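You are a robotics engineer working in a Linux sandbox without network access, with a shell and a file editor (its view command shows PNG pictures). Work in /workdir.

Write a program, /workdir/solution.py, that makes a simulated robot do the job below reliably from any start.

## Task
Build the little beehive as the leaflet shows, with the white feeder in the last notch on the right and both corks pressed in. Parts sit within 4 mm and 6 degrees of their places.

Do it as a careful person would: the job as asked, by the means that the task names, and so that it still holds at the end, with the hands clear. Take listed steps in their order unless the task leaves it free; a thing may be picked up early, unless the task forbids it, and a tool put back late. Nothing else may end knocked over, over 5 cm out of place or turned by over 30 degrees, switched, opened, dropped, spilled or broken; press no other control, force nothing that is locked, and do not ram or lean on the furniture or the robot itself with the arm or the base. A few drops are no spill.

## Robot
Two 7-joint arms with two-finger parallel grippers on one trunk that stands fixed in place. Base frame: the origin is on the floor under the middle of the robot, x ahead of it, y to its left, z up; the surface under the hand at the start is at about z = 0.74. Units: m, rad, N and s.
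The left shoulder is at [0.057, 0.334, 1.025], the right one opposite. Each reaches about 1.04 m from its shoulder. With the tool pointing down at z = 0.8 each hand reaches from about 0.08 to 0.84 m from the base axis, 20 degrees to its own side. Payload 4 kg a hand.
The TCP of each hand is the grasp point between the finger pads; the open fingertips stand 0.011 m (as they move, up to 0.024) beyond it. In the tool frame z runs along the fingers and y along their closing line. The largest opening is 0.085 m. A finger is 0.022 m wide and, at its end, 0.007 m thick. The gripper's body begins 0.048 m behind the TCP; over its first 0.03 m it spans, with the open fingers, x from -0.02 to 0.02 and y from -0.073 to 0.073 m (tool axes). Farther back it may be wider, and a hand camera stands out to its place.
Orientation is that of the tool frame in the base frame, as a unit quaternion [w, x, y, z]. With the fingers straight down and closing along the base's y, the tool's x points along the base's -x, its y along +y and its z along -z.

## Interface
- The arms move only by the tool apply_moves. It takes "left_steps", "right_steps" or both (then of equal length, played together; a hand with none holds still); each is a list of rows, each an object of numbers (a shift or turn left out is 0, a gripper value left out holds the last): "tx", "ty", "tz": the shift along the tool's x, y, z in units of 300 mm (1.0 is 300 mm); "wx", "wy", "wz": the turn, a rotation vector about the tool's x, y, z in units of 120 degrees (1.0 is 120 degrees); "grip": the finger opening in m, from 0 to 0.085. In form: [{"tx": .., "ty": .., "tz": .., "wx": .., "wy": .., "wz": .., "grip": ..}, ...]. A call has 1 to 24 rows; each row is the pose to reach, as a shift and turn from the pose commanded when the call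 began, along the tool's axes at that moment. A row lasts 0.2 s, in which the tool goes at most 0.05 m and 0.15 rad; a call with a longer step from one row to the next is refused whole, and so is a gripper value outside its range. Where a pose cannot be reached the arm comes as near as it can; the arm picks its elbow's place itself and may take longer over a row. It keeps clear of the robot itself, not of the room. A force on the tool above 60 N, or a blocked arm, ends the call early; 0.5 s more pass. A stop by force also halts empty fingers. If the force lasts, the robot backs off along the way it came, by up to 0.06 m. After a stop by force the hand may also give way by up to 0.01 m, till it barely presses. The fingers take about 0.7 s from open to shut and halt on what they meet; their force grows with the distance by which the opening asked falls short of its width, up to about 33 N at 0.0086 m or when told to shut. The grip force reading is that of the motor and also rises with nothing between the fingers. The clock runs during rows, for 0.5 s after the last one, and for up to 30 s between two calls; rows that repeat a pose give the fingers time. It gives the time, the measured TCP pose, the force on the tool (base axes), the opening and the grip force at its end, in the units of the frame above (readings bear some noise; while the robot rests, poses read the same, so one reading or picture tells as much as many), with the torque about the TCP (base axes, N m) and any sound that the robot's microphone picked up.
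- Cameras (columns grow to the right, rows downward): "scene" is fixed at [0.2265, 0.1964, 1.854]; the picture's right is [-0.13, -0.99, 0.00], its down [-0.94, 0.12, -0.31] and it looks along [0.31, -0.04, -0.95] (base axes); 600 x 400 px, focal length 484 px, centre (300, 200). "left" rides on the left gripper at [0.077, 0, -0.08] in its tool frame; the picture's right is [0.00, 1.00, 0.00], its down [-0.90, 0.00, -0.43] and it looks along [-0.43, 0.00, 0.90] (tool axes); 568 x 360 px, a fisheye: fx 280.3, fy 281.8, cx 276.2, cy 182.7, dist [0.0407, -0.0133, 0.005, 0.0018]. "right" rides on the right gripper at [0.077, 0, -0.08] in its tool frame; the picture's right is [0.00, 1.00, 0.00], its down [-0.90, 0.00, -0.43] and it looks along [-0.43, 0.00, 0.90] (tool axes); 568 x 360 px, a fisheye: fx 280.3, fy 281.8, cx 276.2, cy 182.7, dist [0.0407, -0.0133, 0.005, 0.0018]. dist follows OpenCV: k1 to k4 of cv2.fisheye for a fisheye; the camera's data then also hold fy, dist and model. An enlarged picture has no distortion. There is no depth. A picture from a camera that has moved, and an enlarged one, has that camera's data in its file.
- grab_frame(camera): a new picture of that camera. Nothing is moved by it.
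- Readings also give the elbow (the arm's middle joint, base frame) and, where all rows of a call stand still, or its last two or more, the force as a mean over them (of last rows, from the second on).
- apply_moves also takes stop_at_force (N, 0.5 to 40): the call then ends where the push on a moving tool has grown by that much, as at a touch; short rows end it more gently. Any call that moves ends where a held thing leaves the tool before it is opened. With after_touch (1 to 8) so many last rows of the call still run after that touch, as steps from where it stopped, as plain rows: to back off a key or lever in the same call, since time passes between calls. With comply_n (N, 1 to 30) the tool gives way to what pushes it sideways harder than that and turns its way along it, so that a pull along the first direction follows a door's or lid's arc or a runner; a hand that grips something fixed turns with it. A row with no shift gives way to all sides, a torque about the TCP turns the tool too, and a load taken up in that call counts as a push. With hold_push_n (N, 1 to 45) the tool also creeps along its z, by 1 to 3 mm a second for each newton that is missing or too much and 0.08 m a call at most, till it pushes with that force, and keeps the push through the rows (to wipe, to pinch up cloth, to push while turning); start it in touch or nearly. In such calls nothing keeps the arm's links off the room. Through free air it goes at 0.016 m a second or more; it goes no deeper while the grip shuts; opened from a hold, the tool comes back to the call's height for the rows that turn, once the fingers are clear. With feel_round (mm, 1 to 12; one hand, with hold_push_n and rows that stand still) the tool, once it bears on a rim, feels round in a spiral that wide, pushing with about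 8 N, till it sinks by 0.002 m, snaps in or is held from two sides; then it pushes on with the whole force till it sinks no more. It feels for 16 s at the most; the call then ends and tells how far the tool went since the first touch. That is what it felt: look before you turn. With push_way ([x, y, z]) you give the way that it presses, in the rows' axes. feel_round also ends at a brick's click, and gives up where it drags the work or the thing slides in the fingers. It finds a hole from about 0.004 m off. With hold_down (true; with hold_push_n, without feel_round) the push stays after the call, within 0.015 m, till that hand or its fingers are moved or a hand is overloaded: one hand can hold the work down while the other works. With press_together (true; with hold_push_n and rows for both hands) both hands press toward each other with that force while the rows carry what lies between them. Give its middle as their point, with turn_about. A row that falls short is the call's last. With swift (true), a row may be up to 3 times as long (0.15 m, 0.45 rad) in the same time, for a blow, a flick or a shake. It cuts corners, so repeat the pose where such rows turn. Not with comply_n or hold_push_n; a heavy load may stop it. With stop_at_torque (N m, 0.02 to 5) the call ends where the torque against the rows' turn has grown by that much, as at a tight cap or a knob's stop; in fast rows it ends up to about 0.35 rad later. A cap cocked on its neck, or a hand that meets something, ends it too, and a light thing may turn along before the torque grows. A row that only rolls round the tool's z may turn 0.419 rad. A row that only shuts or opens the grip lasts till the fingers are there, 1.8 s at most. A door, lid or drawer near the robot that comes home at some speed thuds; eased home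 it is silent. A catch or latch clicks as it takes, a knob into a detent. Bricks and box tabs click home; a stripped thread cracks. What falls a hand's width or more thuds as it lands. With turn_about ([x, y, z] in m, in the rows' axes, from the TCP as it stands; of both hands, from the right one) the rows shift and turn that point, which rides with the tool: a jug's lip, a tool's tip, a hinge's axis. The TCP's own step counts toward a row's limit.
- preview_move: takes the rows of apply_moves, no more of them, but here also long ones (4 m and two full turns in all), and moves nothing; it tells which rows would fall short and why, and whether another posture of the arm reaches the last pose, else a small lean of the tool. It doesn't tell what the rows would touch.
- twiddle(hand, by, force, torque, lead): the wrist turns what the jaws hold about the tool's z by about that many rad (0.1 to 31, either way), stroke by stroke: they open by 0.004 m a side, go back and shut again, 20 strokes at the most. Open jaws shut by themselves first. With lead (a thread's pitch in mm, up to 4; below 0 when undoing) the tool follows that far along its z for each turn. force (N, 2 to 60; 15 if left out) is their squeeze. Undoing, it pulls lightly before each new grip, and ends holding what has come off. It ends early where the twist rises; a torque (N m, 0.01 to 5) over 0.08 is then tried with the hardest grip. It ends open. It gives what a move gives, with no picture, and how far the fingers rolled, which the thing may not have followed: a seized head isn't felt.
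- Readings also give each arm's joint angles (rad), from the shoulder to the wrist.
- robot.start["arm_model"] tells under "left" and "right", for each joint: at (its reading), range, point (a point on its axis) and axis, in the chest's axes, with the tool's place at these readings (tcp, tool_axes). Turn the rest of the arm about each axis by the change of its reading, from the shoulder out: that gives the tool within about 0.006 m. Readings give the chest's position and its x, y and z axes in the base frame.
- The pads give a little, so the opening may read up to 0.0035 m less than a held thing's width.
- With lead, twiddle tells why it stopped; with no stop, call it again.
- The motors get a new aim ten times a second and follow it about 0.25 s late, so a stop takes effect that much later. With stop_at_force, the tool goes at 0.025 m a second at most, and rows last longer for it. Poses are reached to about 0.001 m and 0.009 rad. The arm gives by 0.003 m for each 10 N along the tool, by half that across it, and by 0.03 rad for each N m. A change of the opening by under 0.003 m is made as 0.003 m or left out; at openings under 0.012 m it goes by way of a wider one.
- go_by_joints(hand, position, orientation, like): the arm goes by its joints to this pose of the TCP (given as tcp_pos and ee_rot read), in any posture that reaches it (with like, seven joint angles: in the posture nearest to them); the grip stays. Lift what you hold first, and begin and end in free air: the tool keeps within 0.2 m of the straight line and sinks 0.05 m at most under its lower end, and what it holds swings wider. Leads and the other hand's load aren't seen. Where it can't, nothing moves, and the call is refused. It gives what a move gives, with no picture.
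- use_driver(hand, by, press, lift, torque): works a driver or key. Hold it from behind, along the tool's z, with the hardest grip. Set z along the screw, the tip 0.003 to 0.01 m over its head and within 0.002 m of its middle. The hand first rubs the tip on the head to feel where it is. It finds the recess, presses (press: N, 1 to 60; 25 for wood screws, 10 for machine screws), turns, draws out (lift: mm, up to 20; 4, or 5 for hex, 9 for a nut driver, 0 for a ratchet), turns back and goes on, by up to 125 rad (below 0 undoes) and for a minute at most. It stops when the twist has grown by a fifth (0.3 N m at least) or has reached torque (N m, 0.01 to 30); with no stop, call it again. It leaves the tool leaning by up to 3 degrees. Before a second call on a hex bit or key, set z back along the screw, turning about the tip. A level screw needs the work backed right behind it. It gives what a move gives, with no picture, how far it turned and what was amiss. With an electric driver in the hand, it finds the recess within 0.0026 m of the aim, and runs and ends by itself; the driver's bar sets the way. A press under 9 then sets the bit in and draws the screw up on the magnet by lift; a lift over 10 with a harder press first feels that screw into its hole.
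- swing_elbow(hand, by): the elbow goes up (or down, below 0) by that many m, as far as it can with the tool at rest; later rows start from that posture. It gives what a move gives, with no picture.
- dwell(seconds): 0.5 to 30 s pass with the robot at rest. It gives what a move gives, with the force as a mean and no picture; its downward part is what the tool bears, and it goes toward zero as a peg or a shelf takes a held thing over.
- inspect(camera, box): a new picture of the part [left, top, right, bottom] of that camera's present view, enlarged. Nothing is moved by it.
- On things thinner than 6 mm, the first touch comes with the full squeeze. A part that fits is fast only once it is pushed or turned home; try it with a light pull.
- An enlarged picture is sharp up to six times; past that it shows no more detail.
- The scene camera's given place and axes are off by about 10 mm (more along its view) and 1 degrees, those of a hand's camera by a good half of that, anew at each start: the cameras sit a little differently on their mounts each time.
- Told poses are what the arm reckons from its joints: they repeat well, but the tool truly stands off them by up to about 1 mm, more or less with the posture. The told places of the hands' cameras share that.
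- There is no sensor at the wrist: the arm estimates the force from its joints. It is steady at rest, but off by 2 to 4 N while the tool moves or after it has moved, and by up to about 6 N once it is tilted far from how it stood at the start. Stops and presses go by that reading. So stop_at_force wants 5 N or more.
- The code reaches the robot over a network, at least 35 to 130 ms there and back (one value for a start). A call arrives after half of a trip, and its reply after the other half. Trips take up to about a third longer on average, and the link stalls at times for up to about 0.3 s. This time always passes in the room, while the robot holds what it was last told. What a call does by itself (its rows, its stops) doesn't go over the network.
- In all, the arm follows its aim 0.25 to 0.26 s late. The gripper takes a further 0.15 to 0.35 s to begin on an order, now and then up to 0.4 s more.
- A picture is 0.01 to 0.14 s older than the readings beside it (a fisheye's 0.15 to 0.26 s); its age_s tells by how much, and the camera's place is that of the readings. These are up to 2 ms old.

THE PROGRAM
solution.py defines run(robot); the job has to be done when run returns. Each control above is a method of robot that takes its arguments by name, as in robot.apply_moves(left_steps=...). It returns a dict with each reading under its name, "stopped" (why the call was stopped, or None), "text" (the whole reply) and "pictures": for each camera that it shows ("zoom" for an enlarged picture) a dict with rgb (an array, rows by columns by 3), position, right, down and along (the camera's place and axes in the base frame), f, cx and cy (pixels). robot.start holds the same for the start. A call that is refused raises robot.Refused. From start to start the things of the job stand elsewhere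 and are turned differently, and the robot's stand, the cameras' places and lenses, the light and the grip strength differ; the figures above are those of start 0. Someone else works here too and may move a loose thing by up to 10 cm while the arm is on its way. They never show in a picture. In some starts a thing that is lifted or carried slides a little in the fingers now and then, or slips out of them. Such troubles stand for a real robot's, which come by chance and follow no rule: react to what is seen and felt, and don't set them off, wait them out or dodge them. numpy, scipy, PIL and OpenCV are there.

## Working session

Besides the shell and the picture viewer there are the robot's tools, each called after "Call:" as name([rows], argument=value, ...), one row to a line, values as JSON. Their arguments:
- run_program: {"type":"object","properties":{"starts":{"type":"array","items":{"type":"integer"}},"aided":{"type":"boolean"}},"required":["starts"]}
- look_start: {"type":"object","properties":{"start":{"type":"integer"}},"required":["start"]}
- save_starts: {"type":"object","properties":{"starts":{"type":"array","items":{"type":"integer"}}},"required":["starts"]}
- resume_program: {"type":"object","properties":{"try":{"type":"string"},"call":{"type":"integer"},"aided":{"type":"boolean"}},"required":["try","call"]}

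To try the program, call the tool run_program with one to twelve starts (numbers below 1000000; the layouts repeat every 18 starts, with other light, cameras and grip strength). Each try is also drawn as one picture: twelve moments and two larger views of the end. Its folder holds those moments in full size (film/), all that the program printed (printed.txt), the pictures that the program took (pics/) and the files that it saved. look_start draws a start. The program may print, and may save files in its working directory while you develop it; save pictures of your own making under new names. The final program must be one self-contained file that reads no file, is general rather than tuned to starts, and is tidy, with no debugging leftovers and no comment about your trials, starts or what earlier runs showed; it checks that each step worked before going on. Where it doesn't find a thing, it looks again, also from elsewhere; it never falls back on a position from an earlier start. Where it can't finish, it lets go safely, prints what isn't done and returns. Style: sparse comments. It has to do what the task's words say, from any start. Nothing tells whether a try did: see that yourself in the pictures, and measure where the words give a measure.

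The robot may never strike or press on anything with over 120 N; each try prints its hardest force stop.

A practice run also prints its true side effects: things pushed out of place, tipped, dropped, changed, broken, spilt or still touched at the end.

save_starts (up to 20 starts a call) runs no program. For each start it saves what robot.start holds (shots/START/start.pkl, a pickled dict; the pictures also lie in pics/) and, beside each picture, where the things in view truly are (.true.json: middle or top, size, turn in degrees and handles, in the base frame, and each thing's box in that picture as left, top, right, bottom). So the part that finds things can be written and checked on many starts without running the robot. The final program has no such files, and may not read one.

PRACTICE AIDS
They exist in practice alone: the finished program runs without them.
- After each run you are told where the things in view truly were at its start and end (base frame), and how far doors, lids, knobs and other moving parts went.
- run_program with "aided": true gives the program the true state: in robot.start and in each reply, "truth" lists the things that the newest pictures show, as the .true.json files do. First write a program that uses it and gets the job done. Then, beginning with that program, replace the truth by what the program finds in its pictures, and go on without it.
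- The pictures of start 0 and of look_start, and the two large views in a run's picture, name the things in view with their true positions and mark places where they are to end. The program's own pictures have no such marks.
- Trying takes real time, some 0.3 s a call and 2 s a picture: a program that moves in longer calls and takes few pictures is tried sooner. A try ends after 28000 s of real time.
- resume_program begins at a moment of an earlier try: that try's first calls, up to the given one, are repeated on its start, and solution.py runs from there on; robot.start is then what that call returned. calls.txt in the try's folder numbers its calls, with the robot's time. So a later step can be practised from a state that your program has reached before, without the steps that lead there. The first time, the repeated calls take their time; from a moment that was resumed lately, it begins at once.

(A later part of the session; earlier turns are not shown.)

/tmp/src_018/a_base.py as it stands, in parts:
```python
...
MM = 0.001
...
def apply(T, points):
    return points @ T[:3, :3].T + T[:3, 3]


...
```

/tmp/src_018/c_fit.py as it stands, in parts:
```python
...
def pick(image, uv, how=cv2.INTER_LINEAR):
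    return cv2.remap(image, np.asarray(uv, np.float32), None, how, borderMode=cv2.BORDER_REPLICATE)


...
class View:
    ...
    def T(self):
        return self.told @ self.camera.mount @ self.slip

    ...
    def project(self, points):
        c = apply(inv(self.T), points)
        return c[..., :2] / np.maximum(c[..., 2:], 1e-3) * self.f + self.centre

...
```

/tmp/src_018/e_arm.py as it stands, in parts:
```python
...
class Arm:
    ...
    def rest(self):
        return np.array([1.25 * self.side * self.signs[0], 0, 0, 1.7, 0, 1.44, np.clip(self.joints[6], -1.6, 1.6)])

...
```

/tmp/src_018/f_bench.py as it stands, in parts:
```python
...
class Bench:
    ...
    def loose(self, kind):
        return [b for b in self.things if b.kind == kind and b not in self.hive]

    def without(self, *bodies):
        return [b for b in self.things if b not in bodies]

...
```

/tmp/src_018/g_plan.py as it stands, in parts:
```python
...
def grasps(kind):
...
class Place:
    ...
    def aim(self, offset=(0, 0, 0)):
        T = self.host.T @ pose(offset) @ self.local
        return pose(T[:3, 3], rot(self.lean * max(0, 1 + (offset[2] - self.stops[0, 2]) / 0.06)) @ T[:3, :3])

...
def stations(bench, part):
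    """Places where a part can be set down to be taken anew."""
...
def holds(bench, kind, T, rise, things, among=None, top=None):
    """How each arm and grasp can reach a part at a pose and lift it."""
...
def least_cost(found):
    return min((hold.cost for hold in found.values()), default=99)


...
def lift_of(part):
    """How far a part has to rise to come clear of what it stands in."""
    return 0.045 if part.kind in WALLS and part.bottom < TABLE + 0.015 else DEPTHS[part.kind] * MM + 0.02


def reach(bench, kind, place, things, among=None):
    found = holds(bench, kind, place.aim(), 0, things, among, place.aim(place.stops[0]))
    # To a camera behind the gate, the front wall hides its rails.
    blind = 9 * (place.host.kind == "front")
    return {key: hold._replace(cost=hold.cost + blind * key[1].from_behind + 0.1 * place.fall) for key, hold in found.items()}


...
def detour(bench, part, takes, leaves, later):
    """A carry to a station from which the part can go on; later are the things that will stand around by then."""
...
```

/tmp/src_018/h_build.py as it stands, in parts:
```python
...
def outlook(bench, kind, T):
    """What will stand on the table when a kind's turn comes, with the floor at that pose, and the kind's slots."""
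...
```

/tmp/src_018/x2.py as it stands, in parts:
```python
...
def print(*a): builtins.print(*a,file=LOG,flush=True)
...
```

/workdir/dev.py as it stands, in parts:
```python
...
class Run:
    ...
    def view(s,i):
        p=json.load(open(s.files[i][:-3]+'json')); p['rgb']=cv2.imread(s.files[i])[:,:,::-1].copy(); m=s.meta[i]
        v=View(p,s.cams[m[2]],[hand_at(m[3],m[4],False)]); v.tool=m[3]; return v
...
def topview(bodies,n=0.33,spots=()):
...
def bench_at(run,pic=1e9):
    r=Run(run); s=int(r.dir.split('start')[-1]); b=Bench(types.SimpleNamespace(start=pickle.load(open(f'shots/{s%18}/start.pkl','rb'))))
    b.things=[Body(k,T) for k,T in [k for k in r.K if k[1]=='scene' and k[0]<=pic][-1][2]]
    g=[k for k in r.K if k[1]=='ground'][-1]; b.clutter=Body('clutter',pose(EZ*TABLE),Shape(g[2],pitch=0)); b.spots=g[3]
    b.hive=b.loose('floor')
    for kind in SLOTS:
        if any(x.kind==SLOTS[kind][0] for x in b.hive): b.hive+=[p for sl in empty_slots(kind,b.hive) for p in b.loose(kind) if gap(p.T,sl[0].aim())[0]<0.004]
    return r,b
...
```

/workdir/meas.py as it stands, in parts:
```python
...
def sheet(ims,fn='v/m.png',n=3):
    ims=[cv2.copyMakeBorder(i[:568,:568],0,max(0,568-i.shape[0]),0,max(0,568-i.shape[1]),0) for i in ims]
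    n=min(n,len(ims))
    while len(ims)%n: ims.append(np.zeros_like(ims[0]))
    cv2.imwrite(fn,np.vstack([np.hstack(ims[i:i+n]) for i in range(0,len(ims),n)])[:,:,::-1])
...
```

View /workdir/v/m.png

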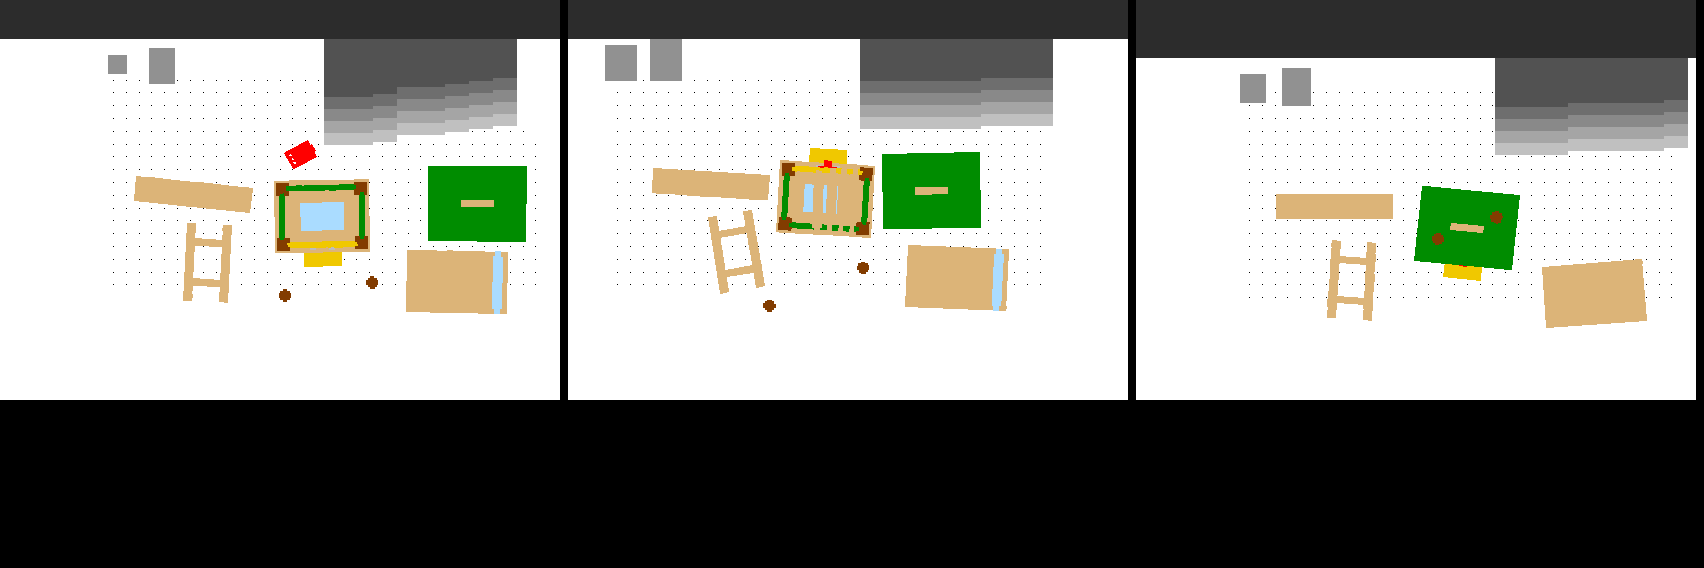

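```bash
cd /workdir && cat > t38.py <<'E'
exec(open('dev.py').read())
ims=[]
for run,pic in (('018_start5',21),('018_start5',70),('018_start16',21),('018_start16',112)):
    r,b=bench_at(run,pic); ims.append(topview([b.clutter,*b.things],.4,b.spots))
    part=b.loose('gate')[0]; later,slots=outlook(b,'gate',b.hive[0].T)
    now,then,free=(holds(b,'gate',part.T,lift_of(part),t) for t in (b.without(part),later,[]))
    print(run,pic,part.middle,part.T[2,:3],len(now),least_cost(now),len(then),least_cost(then),len(free))
    for (a,g),h in sorted(free.items(),key=lambda x:x[1].cost)[:6]: print('   ',a.name,g.width,(part.T@g.T)[:3,2],round(h.cost,1),(a,g) in now)
    j=detour(b,part,now,[reach(b,'gate',p,later) for p in slots[0]],later); print(j and (j.cost,j.place.host.kind))
    j=detour(b,part,free,[reach(b,'gate',p,later) for p in slots[0]],later); print(j and (j.cost,j.place.host.kind))
sheet(ims)
E
timeout 300 python3 t38.py
```

```text
018_start5 21 [ 0.72 -0.    0.74] [0.01 0.96 0.28] 9 1.2984208236549448 1 2.1187393906884067 9
    left 0.045 [ 0.14 -0.24 -0.96] 1.3 True
    left 0.045 [ 0.14 -0.24 -0.96] 1.3 True
    left 0.045 [ 0.22 -0.38 -0.9 ] 1.5 True
    left 0.045 [ 0.22 -0.38 -0.9 ] 1.5 True
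    left 0.045 [ 0.29 -0.51 -0.81] 1.7 True
    left 0.045 [ 0.29 -0.51 -0.81] 1.7 True
None
None
018_start5 70 [ 0.72 -0.    0.74] [0.01 0.96 0.28] 1 2.146508850331683 1 2.646244229112511 9
    left 0.045 [ 0.14 -0.24 -0.96] 1.3 False
    left 0.045 [ 0.14 -0.24 -0.96] 1.3 True
    left 0.045 [ 0.22 -0.38 -0.9 ] 1.5 False
    left 0.045 [ 0.22 -0.38 -0.9 ] 1.5 False
    left 0.045 [ 0.29 -0.51 -0.81] 1.7 False
    left 0.045 [ 0.29 -0.51 -0.81] 1.7 False
None
None
018_start16 21 [0.7  0.5  0.74] [0.   0.96 0.29] 0 99 0 99 18
    left 0.045 [ 0.    0.06 -1.  ] 1.1 False
    left 0.045 [ 0.    0.06 -1.  ] 1.1 False
    left 0.045 [-0.01 -0.11 -0.99] 1.2 False
    left 0.045 [-0.01 -0.11 -0.99] 1.2 False
    left 0.045 [ 0.02  0.23 -0.97] 1.2 False
    left 0.045 [ 0.02  0.23 -0.97] 1.2 False
None
(8.205952417039466, 'strip')
018_start16 112 [0.7  0.5  0.74] [0.   0.96 0.29] 0 99 0 99 18
    left 0.045 [ 0.    0.06 -1.  ] 1.1 False
    left 0.045 [ 0.    0.06 -1.  ] 1.1 False
    left 0.045 [-0.01 -0.11 -0.99] 1.2 False
    left 0.045 [-0.01 -0.11 -0.99] 1.2 False
    left 0.045 [ 0.02  0.23 -0.97] 1.2 False
    left 0.045 [ 0.02  0.23 -0.97] 1.2 False
None
(7.624287402627974, 'strip')
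```

View /workdir/v/m.png

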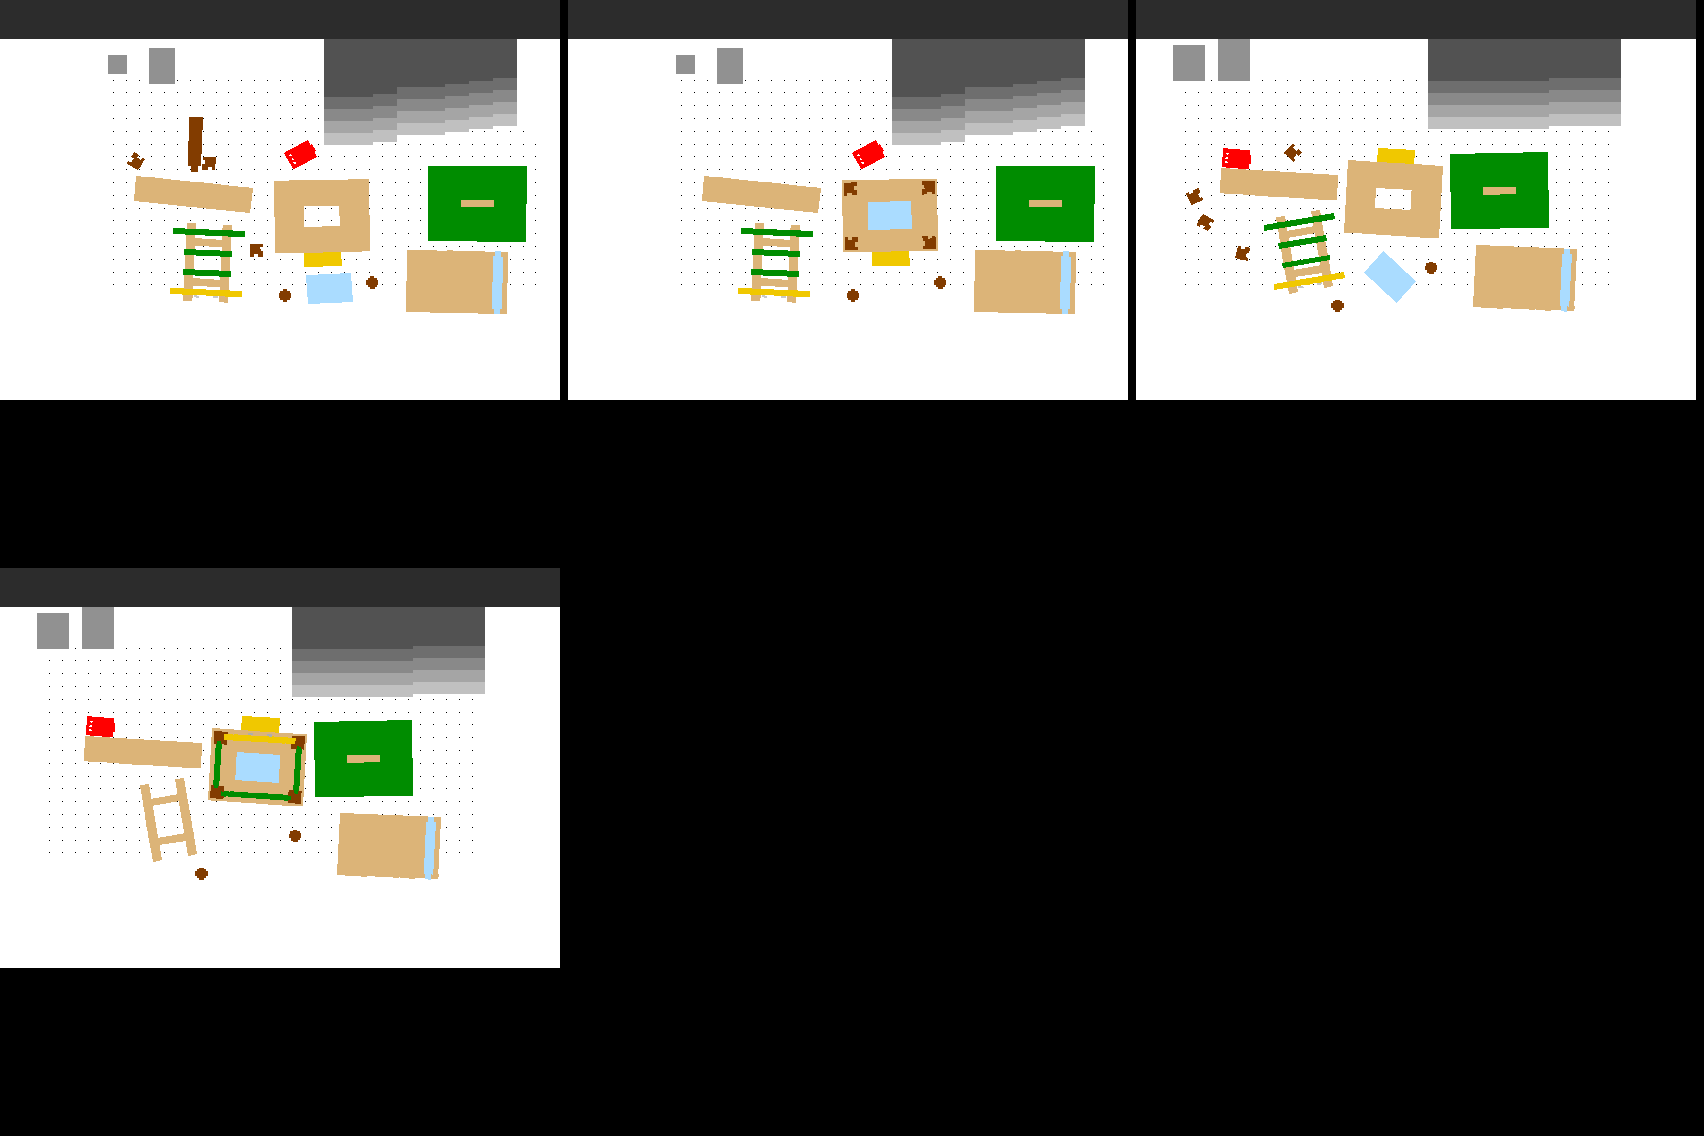

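```bash
cd /workdir && cat > t38.py <<'E'
exec(open('dev.py').read())
for run,pic in (('018_start5',21),('018_start5',1000)):
    r,b=bench_at(run,pic)
    part=b.loose('gate')[0]; later,slots=outlook(b,'gate',b.hive[0].T)
    G=grasps('gate')
    def nm(k): g=k[1]; return f"{k[0].name[0]}{g.width*1000:.0f}/{np.degrees(np.arctan2(g.T[1,2],-g.T[2,2])):.0f}{'b' if g.from_behind else ''}"
    L=[reach(b,'gate',p,later) for p in slots[0]]
    print([(nm(k),round(h.cost,1)) for l in L for k,h in l.items()])
    takes=holds(b,'gate',part.T,lift_of(part),b.without(part)); print('takes',[nm(k) for k in takes])
    on={k for l in L for k in l}
    for p in stations(b,part):
        if p.host.kind=='table' and 1: continue
        print(p.host.kind,p.aim()[:2,3],'in',[nm(k) for k in reach(b,'gate',p,b.without(part)) if k[1].width>.04],'out',[nm(k) for k in holds(b,'gate',p.rest('gate'),lift_of(part),later,on)])
E
timeout 300 python3 t38.py | cut -c1-420; awk '/^DRAG/{n=9} n>0{print; n--}' runs/018_start16/log.txt | grep -v jgo | cut -c1-130; timeout 60 python3 -c "
exec(open('dev.py').read())
r=Run('018_start16')
for p in (117,122,127,132,136): print([(t['centre'],t['tilt']) for t in r.meta[p][5] if 'gate' in t['name']])"
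```

```text
[('l18/10b', 11.4), ('l18/10', 1.7), ('l18/20b', 10.8), ('l18/20', 1.1), ('l18/30b', 10.9), ('l18/30', 1.2), ('l18/40', 1.4), ('l18/40', 1.4), ('l18/50', 1.6), ('l18/50', 1.6), ('l18/60', 2.1), ('l18/60', 1.9), ('l18/70', 3.0), ('l18/70', 2.3), ('l18/5b', 11.9), ('l18/5', 2.2), ('r18/10b', 11.4), ('r18/10', 1.7), ('r18/20b', 10.8), ('r18/20', 1.1), ('r18/30b', 11.0), ('r18/30', 1.3), ('r18/40', 1.5), ('r18/40', 1.5),
takes ['l45/-130b', 'l45/-120b', 'l45/-120b', 'l45/-110b', 'l45/-110b', 'l45/-100b', 'l45/-100b', 'l45/-90b', 'l45/-90b']
strip [0.6  0.15] in ['l45/-30b', 'l45/-30b', 'l45/-20b', 'l45/-20', 'l45/-10b', 'l45/-10', 'l45/0b', 'l45/0', 'l45/10b', 'l45/10', 'l45/20b', 'l45/20', 'l45/30b', 'l45/30', 'l45/40b', 'l45/40', 'r45/10b', 'r45/10', 'r45/20b', 'r45/20', 'r45/30b', 'r45/30', 'r45/40b', 'r45/40'] out ['l18/5', 'r18/5', 'l18/-5b', 'l18/20b', 'l18/-10', 'r18/20b', 'l18/5b', 'l18/10b', 'r18/5b', 'l18/0', 'r18/10b', 'l18/-10b', 'l18/20', '
strip [0.6  0.14] in ['l45/-50b', 'l45/-50b', 'l45/-40b', 'l45/-40b', 'l45/-30b', 'l45/-30b', 'l45/-20b', 'l45/-20', 'l45/-10b', 'l45/-10', 'l45/0b', 'l45/0', 'l45/10b', 'l45/10', 'l45/20b', 'l45/20', 'l45/30b', 'l45/30', 'r45/-70b', 'r45/-60b', 'r45/-60b', 'r45/-50b', 'r45/-50b', 'r45/-40b', 'r45/-40b', 'r45/-30b', 'r45/-30b', 'r45/-20b', 'r45/-20', 'r45/-10b', 'r45/-10'] out ['l18/5', 'l18/50', 'l18/30b', 'l18/-5b'
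[('l18/10b', 11.4), ('l18/10', 1.7), ('l18/20b', 10.8), ('l18/20', 1.1), ('l18/30b', 10.9), ('l18/30', 1.2), ('l18/40', 1.4), ('l18/40', 1.4), ('l18/50', 1.7), ('l18/50', 1.6), ('l18/60', 2.1), ('l18/60', 2.0), ('l18/70', 3.1), ('l18/70', 2.3), ('l18/5b', 11.9), ('l18/5', 2.2), ('r18/10b', 11.4), ('r18/10', 1.7), ('r18/20b', 10.8), ('r18/20', 1.1), ('r18/30b', 11.0), ('r18/30', 1.3), ('r18/40', 1.5), ('r18/40', 1.5),
takes ['l45/-90b']
strip [0.6  0.15] in ['l45/-70b', 'l45/-60b', 'l45/-50b', 'l45/-50b', 'l45/-40b', 'l45/-40b', 'l45/-30b', 'l45/-30b', 'l45/-20b', 'l45/-20', 'l45/-10b', 'l45/-10', 'l45/0b', 'l45/0', 'l45/10b', 'r45/10b'] out ['l18/-10b', 'l18/20', 'l18/0b', 'r18/20b', 'l18/10', 'r18/5b', 'r18/10b', 'l18/-5', 'l18/5', 'r18/20', 'l18/-5b', 'l18/20b', 'r18/10', 'l18/5b', 'l18/-10', 'l18/10b', 'l18/0', 'r18/5']
strip [0.6  0.14] in ['l45/-10', 'l45/0b', 'l45/0', 'l45/10b', 'l45/10', 'l45/20b', 'l45/20', 'l45/30b', 'l45/30', 'l45/40b', 'l45/40', 'r45/-10'] out ['l18/30', 'l18/-10b', 'l18/70', 'l18/20', 'l18/0b', 'l18/10', 'r18/-10', 'l18/40', 'l18/60', 'l18/-5', 'l18/5', 'r18/-10b', 'l18/50', 'l18/30b', 'l18/-5b', 'l18/20b', 'l18/40', 'l18/5b', 'l18/-10', 'l18/50', 'l18/10b', 'l18/0']
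rack [0.52 0.27] in ['l45/-30b', 'l45/-20', 'l45/-10', 'l45/0', 'l45/10', 'r45/-60b', 'r45/-60b', 'r45/-50b', 'r45/-50b', 'r45/-40b', 'r45/-40b'] out ['l18/-5', 'l18/-10', 'l18/0']
rack [0.53 0.27] in ['l45/-40b', 'l45/-30b', 'l45/-20b', 'l45/-10b', 'l45/0b', 'r45/0b', 'r45/0', 'r45/10b', 'r45/10', 'r45/20b', 'r45/20', 'r45/30b', 'r45/30'] out ['r18/-5b', 'r18/-10', 'r18/5b', 'r18/10b', 'r18/0', 'r18/-10b', 'r18/0b', 'r18/10', 'r18/-5', 'r18/5']
rack [0.47 0.28] in ['l45/-20', 'l45/-10', 'l45/0', 'l45/10', 'l45/20', 'r45/-50b', 'r45/-50b', 'r45/-40b', 'r45/-40b', 'r45/-30b', 'r45/-30b'] out ['l18/10', 'l18/-5', 'l18/5', 'l18/-10', 'l18/0']
rack [0.48 0.28] in ['l45/-50b', 'l45/-40b', 'l45/-30b', 'l45/-20b', 'l45/-10b', 'r45/0b', 'r45/0', 'r45/10b', 'r45/10', 'r45/20b', 'r45/20'] out ['r18/-5b', 'r18/-10', 'r18/5b', 'r18/0', 'r18/-10b', 'r18/0b', 'r18/-5', 'r18/5']
rack [0.42 0.28] in ['l45/-20', 'l45/-10', 'l45/0', 'l45/10', 'l45/20', 'l45/30', 'r45/-40b', 'r45/-40b', 'r45/-30b', 'r45/-30b', 'r45/-20b', 'r45/-20'] out ['l18/10', 'l18/-5', 'l18/5', 'l18/-10', 'l18/0']
rack [0.43 0.28] in ['l45/-60b', 'l45/-50b', 'l45/-40b', 'l45/-30b', 'l45/-20b', 'l45/-10b', 'r45/-10b', 'r45/-10', 'r45/0b', 'r45/0', 'r45/10b', 'r45/10'] out ['r18/-5b', 'r18/-10', 'r18/0', 'r18/-10b', 'r18/0b', 'r18/-5']
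rack [0.37 0.28] in ['l45/-20', 'l45/-10', 'l45/0', 'l45/10', 'l45/20', 'l45/30', 'r45/-40b', 'r45/-40b', 'r45/-30b', 'r45/-30b', 'r45/-20b', 'r45/-20'] out ['l18/20', 'l18/10', 'l18/-5', 'l18/5', 'l18/-10', 'l18/0']
rack [0.38 0.28] in ['l45/-70b', 'l45/-60b', 'l45/-50b', 'l45/-40b', 'l45/-30b', 'l45/-20b', 'l45/-10b', 'r45/-20b', 'r45/-20', 'r45/-10b', 'r45/-10', 'r45/0b', 'r45/0'] out ['r18/-10', 'r18/-10b']
rack [0.51 0.18] in ['l45/-30b', 'l45/-30b', 'l45/-20b', 'l45/-20', 'l45/-10b', 'l45/-10', 'l45/0b', 'l45/0', 'l45/10b', 'l45/10', 'r45/-60b', 'r45/-60b', 'r45/-50b', 'r45/-50b', 'r45/-40b', 'r45/-40b', 'r45/-30b', 'r45/-30b', 'r45/-20b', 'r45/-20'] out ['l18/-10b', 'l18/0b', 'l18/-5', 'l18/-5b', 'l18/-10', 'l18/0']
rack [0.52 0.18] in ['l45/-40b', 'l45/-40b', 'l45/-30b', 'l45/-30b', 'l45/-20b', 'l45/-20', 'l45/-10b', 'l45/-10', 'l45/0b', 'l45/0', 'r45/-10b', 'r45/-10', 'r45/0b', 'r45/0', 'r45/10b', 'r45/10', 'r45/20b', 'r45/20', 'r45/30b', 'r45/30'] out ['l18/-10b', 'r18/-5b', 'r18/-10', 'r18/5b', 'r18/10b', 'r18/0', 'r18/-10b', 'r18/0b', 'r18/10', 'l18/-10', 'r18/-5', 'r18/5']
rack [0.46 0.19] in ['l45/-30b', 'l45/-30b', 'l45/-20b', 'l45/-20', 'l45/-10b', 'l45/-10', 'l45/0b', 'l45/0', 'l45/10b', 'l45/10', 'l45/20b', 'l45/20', 'r45/-50b', 'r45/-50b', 'r45/-40b', 'r45/-40b', 'r45/-30b', 'r45/-30b', 'r45/-20b', 'r45/-20', 'r45/-10b', 'r45/-10'] out ['l18/-10b', 'l18/0b', 'l18/-5', 'l18/5', 'l18/-5b', 'l18/5b', 'l18/-10', 'l18/0']
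rack [0.47 0.19] in ['l45/-50b', 'l45/-50b', 'l45/-40b', 'l45/-40b', 'l45/-30b', 'l45/-30b', 'l45/-20b', 'l45/-20', 'l45/-10b', 'l45/-10', 'r45/-20b', 'r45/-20', 'r45/-10b', 'r45/-10', 'r45/0b', 'r45/0', 'r45/10b', 'r45/10', 'r45/20b', 'r45/20'] out ['r18/-5b', 'r18/-10', 'r18/5b', 'r18/10b', 'r18/0', 'r18/-10b', 'r18/0b', 'r18/10', 'r18/-5', 'r18/5']
rack [0.41 0.19] in ['l45/-20b', 'l45/-20', 'l45/-10b', 'l45/-10', 'l45/0b', 'l45/0', 'l45/10b', 'l45/10', 'l45/20b', 'l45/20', 'r45/-50b', 'r45/-50b', 'r45/-40b', 'r45/-40b', 'r45/-30b', 'r45/-30b', 'r45/-20b', 'r45/-20', 'r45/-10b', 'r45/-10', 'r45/0b', 'r45/0'] out ['l18/-10b', 'l18/0b', 'l18/10', 'l18/-5', 'l18/5', 'l18/-5b', 'l18/5b', 'l18/-10', 'l18/10b', 'l18/0']
rack [0.42 0.19] in ['l45/-60b', 'l45/-60b', 'l45/-50b', 'l45/-50b', 'l45/-40b', 'l45/-40b', 'l45/-30b', 'l45/-30b', 'l45/-20b', 'l45/-20', 'l45/-10b', 'l45/-10', 'r45/-30b', 'r45/-30b', 'r45/-20b', 'r45/-20', 'r45/-10b', 'r45/-10', 'r45/0b', 'r45/0', 'r45/10b', 'r45/10'] out ['r18/-5b', 'r18/-10', 'r18/0', 'r18/-10b', 'r18/0b', 'r18/-5']
rack [0.36 0.19] in ['l45/-20b', 'l45/-20', 'l45/-10b', 'l45/-10', 'l45/0b', 'l45/0', 'l45/10b', 'l45/10', 'l45/20b', 'l45/20', 'l45/30b', 'l45/30', 'r45/-40b', 'r45/-40b', 'r45/-30b', 'r45/-30b', 'r45/-20b', 'r45/-20', 'r45/-10b', 'r45/-10', 'r45/0b', 'r45/0'] out ['l18/-10b', 'l18/20', 'r18/-5b', 'l18/0b', 'l18/10', 'r18/-10', 'l18/-5', 'l18/5', 'r18/-10b', 'l18/-5b', 'l18/20b', 'l18/5b', 'l18/-10', 'l18/10b', 'l18
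rack [0.37 0.19] in ['l45/-60b', 'l45/-50b', 'l45/-50b', 'l45/-40b', 'l45/-40b', 'l45/-30b', 'l45/-30b', 'l45/-20b', 'l45/-20', 'l45/-10b', 'l45/-10', 'r45/-40b', 'r45/-40b', 'r45/-30b', 'r45/-30b', 'r45/-20b', 'r45/-20', 'r45/-10b', 'r45/-10', 'r45/0b', 'r45/0'] out ['r18/-5b', 'r18/-10', 'r18/-10b', 'r18/-5']
DRAG [0.025 0.    0.   ]
   #359 619s/968 l move [707.2 495.4 838.4] F [0.3 1.9 0. ] o 0.0851
   #360 620s/969 l grip 0.000 [707.4 495.1 838.5] F [0.5 1.8 0.7] o 0.0
   #361 623s/971 l move stop_at_f=7.0 [707.9 495.3 786.3] F [-0.1  0.7  0.8] o 0.0
   #362 627s/974 l move stop_at_f=7.0 [708.1 495.2 779.4] F [-0.3  1.3  2.7] o 0.0 STOP stopped in row 14 (left hand): the force o
   #363 629s/976 l move stop_at_f=20 [732.7 495.1 778.6] F [-0.7  0.4  4.2] o 0.0
   #364 630s/977 l move [731.4 495.  837.4] F [-1.2  2.4 -2.6] o 0.0
   #365 632s/978 l grip 0.085 [731.7 495.3 837.3] F [-1.1  3.3 -0.5] o 0.0851
DRAG [0.025 0.    0.   ]
   #378 657s/1007 l move [707.7 493.5 839. ] F [ 0.   1.5 -1.1] o 0.0851
   #379 659s/1008 l grip 0.000 [707.7 493.6 839. ] F [ 0.   1.5 -0.7] o 0.0
   #380 662s/1010 l move stop_at_f=7.0 [708.5 494.3 786.2] F [-1.1  0.2  0.4] o 0.0
   #381 665s/1013 l move stop_at_f=7.0 [708.7 494.2 779.1] F [0.5 0.8 2.2] o 0.0 STOP stopped in row 14 (left hand): the force on 
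   #382 668s/1015 l move stop_at_f=20 [734.3 493.8 778.3] F [0.7 2.3 3.9] o 0.0
   #383 669s/1016 l move [732.5 493.9 837.9] F [-0.9  0.1 -1.5] o 0.0
   #384 671s/1017 l grip 0.085 [732.6 493.9 837.7] F [-1.   0.  -0.7] o 0.0851
DRAG [0.025 0.    0.   ]
   #397 696s/1046 l move [706.  491.9 840.3] F [0.9 1.1 2.8] o 0.0851
   #398 698s/1047 l grip 0.000 [704.9 491.2 838.6] F [-0.3  2.1  1.7] o 0.0
   #399 701s/1049 l move stop_at_f=7.0 [705.1 491.4 785.9] F [-0.1  1.8  0.1] o 0.0
   #400 704s/1052 l move stop_at_f=7.0 [705.4 491.9 778.9] F [-1.8 -0.2  2.9] o 0.0 STOP stopped in row 11 (left hand): the force 
   #401 706s/1054 l move stop_at_f=20 [729.7 491.7 777.8] F [-1.7  0.9  3.4] o 0.0
   #402 707s/1055 l move [730.2 491.2 837.9] F [0.3 1.9 0.9] o 0.0
   #403 709s/1056 l grip 0.085 [730.3 491.2 837.8] F [0.3 1.9 0.9] o 0.0848
[([0.704, 0.5, 0.743], 74)]
[([0.705, 0.498, 0.743], 74)]
[([0.708, 0.496, 0.743], 74)]
[([0.716, 0.492, 0.743], 74)]
[([0.716, 0.492, 0.743], 74)]
```

```bash
cd /workdir && cat t24.py; cat ed.py; cat t30.py | head -20; cat t35.py; ls runs
```

```text
import pickle,numpy as np
np.set_printoptions(precision=1,suppress=True)
R=pickle.load(open('/tmp/ih1.pkl','rb'))+pickle.load(open('/tmp/ih2.pkl','rb'))
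def bad(c): return max(np.abs(c[3][:3]).max(),abs(c[3][3]))
def test(name,score,show=False):
    E=[]
    for run,kind,to,p,C in R:
        c=max(C,key=lambda c:score(c,C)); E.append(bad(c))
        if show and bad(c)>3.2:
            o=min(C,key=bad); f=lambda c:f'[{c[0]} q{c[1]/(c[2]+8):.2f} n{c[2]} e{bad(c):.0f}]'; print('  ',run,kind,to,p,'h0',f(C[0]),'pick',f(c),c[4]*1000,round(np.degrees(c[5])),'best',f(o))
    E=np.array(E); print(name,len(E),'>2.5:',(E>2.5).sum(),'>3.2:',(E>3.2).sum(),'>5:',(E>5).sum())
for pen in(.04,.08,.12): test(f'mean {pen}',lambda c,C:c[1]/(c[2]+8)-pen*c[0]**.5)
for base in(.2,.3,.4):
  for pen in(.03,.06,.1): test(f'total {base} {pen}',lambda c,C:(c[1]-base*c[2])/(C[0][2]+8)-pen*c[0]**.5,(base,pen)==(.3,.06))
def sub(f,a,b,n=1):
    p=f'/workdir/src/{f}.py'; s=open(p).read()
    assert s.count(a)>=1,(f,a[:60])
    assert n==0 or s.count(a)==n,(f,s.count(a),a[:60])
    open(p,'w').write(s.replace(a,b))
def cut(f,a,z,b):
    "replace from a up to (not including) z"
    p=f'/workdir/src/{f}.py'; s=open(p).read(); assert s.count(a)==1,(f,s.count(a),a)
    i=s.index(a); j=s.index(z,i+1) if z else len(s)
    open(p,'w').write(s[:i]+b+s[j:])
exec(open('dev.py').read())
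ims=[]; D={}
def data():
    for run in ('017_start0','017_start12','017_start16','017_start4','015_start1','015_start3','015_start9','014_start2','014_start7','014_start8','014_start14'):
        r=Run(run); n=[k for k in r.K if k[1]=='ground'][0][0]+1
        yield run,[r.view(i) for i in range(n)],[Body(k,T) for k,T in [k for k in r.K if k[1]=='scene'][0][2]]
    for s in (5,10,11,13,15): yield str(s),dataset(s),scene(s)[0]
for run,V,K in data():
    sp=ColourSpace(V,K,{TOP,ANY},.008); D[run]=(sp.share,sp.inland,[(b.kind,b.T) for b in K])
    solid=((sp.share[TOP]<.1)&(sp.share[ANY]>.5)); h=np.cumprod(solid,0).sum(0)
    im=np.dstack([sp.share[TOP][0]*255,h*11,(sp.inland>0)*120]).astype(np.uint8)
    ims.append(cv2.resize(im.transpose(1,0,2)[::-1,::-1],None,fx=2.2,fy=2.2,interpolation=0)); cv2.putText(ims[-1],run,(5,280),0,.6,(255,255,255),2)
pickle.dump(D,open('/tmp/ground.pkl','wb'))
cv2.imwrite('v/m.png',np.vstack([np.hstack(ims[i:i+4]) for i in range(0,16,4)])[:,:,::-1])
exec(open('dev.py').read())
exec(open('t30.py').read().split('ims=[]; D={}')[1].split('for run,V,K in data')[0])
for run,V,K in data():
    print(run,end=' '); search('cork',2,V[:22],[k for k in K if k.kind!='cork'])
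002_start1
003_start0
004_start0
006_start0
007_start1
007_start12
007_start14
007_start17
007_start4
007_start6
008_start0
009_start0
010_start100
010_start101
011_start108
011_start110
011_start111
011_start113
011_start115
011_start116
011_start117
011_start118
011_start119
011_start121
011_start123
011_start124
012_start14
012_start2
012_start7
012_start8
013_start2
014_start14
014_start2
014_start7
014_start8
015_start0
015_start1
015_start3
015_start9
016_start9
017_start0
017_start12
017_start16
017_start4
018_start0
018_start10
018_start11
018_start12
018_start13
018_start16
018_start5
018_start6
019_start16
020_start16
021_start16
```

```bash
cd /workdir && cat > t39.py <<'E'
exec(open('dev.py').read())
ims=[]
for run,p in (('018_start0',23),('018_start6',123),('018_start10',113),('018_start11',119),('018_start13',120),('018_start16',137)):
    r,b=bench_at(run,p); v=r.view(p); g=b.loose('gate')[0]; y=0 if g.T[2,1]>0 else -3
    X,Z=np.meshgrid((np.arange(568)-284)/7,34-(np.arange(568)-284)/7); P=np.dstack([X,0*X+y,Z])*MM
    im=pick(v.rgb,v.project(apply(g.T,P)),cv2.INTER_CUBIC)
    for q in g.shape.edge[np.abs(g.shape.edge[:,1]/MM-y)<.1]/MM: cv2.circle(im,(int(round(284+7*q[0])),int(round(284-7*(q[2]-34)))),1,(0,0,255),-1)
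    ims.append(im); print(run,g.bottom,g.T[2,:3],[t for t in r.meta[p][5] if 'gate' in t['name']][0]['size'])
r=Run('018_start10')
for p,c in ((229,(280,300)),(244,(278,305)),(246,(278,340))):
    ims.append(cv2.resize(r.view(p).rgb[c[1]-60:c[1]+60,c[0]-60:c[0]+60],(568,568),interpolation=cv2.INTER_CUBIC))
sheet(ims)
E
timeout 100 python3 t39.py
```

```text
018_start0 0.7394755909050361 [-0. -1. -0.] [0.045, 0.018, 0.068]
018_start6 0.7388426837128206 [-0.01  0.96  0.29] [0.045, 0.018, 0.068]
018_start10 0.7383706516729708 [-0.    0.96  0.29] [0.045, 0.018, 0.068]
018_start11 0.7391394303958733 [-0.    0.96  0.29] [0.045, 0.018, 0.068]
018_start13 0.738783311134007 [-0.    0.96  0.29] [0.045, 0.018, 0.068]
018_start16 0.7386364921249053 [0.   0.96 0.29] [0.045, 0.018, 0.068]
```

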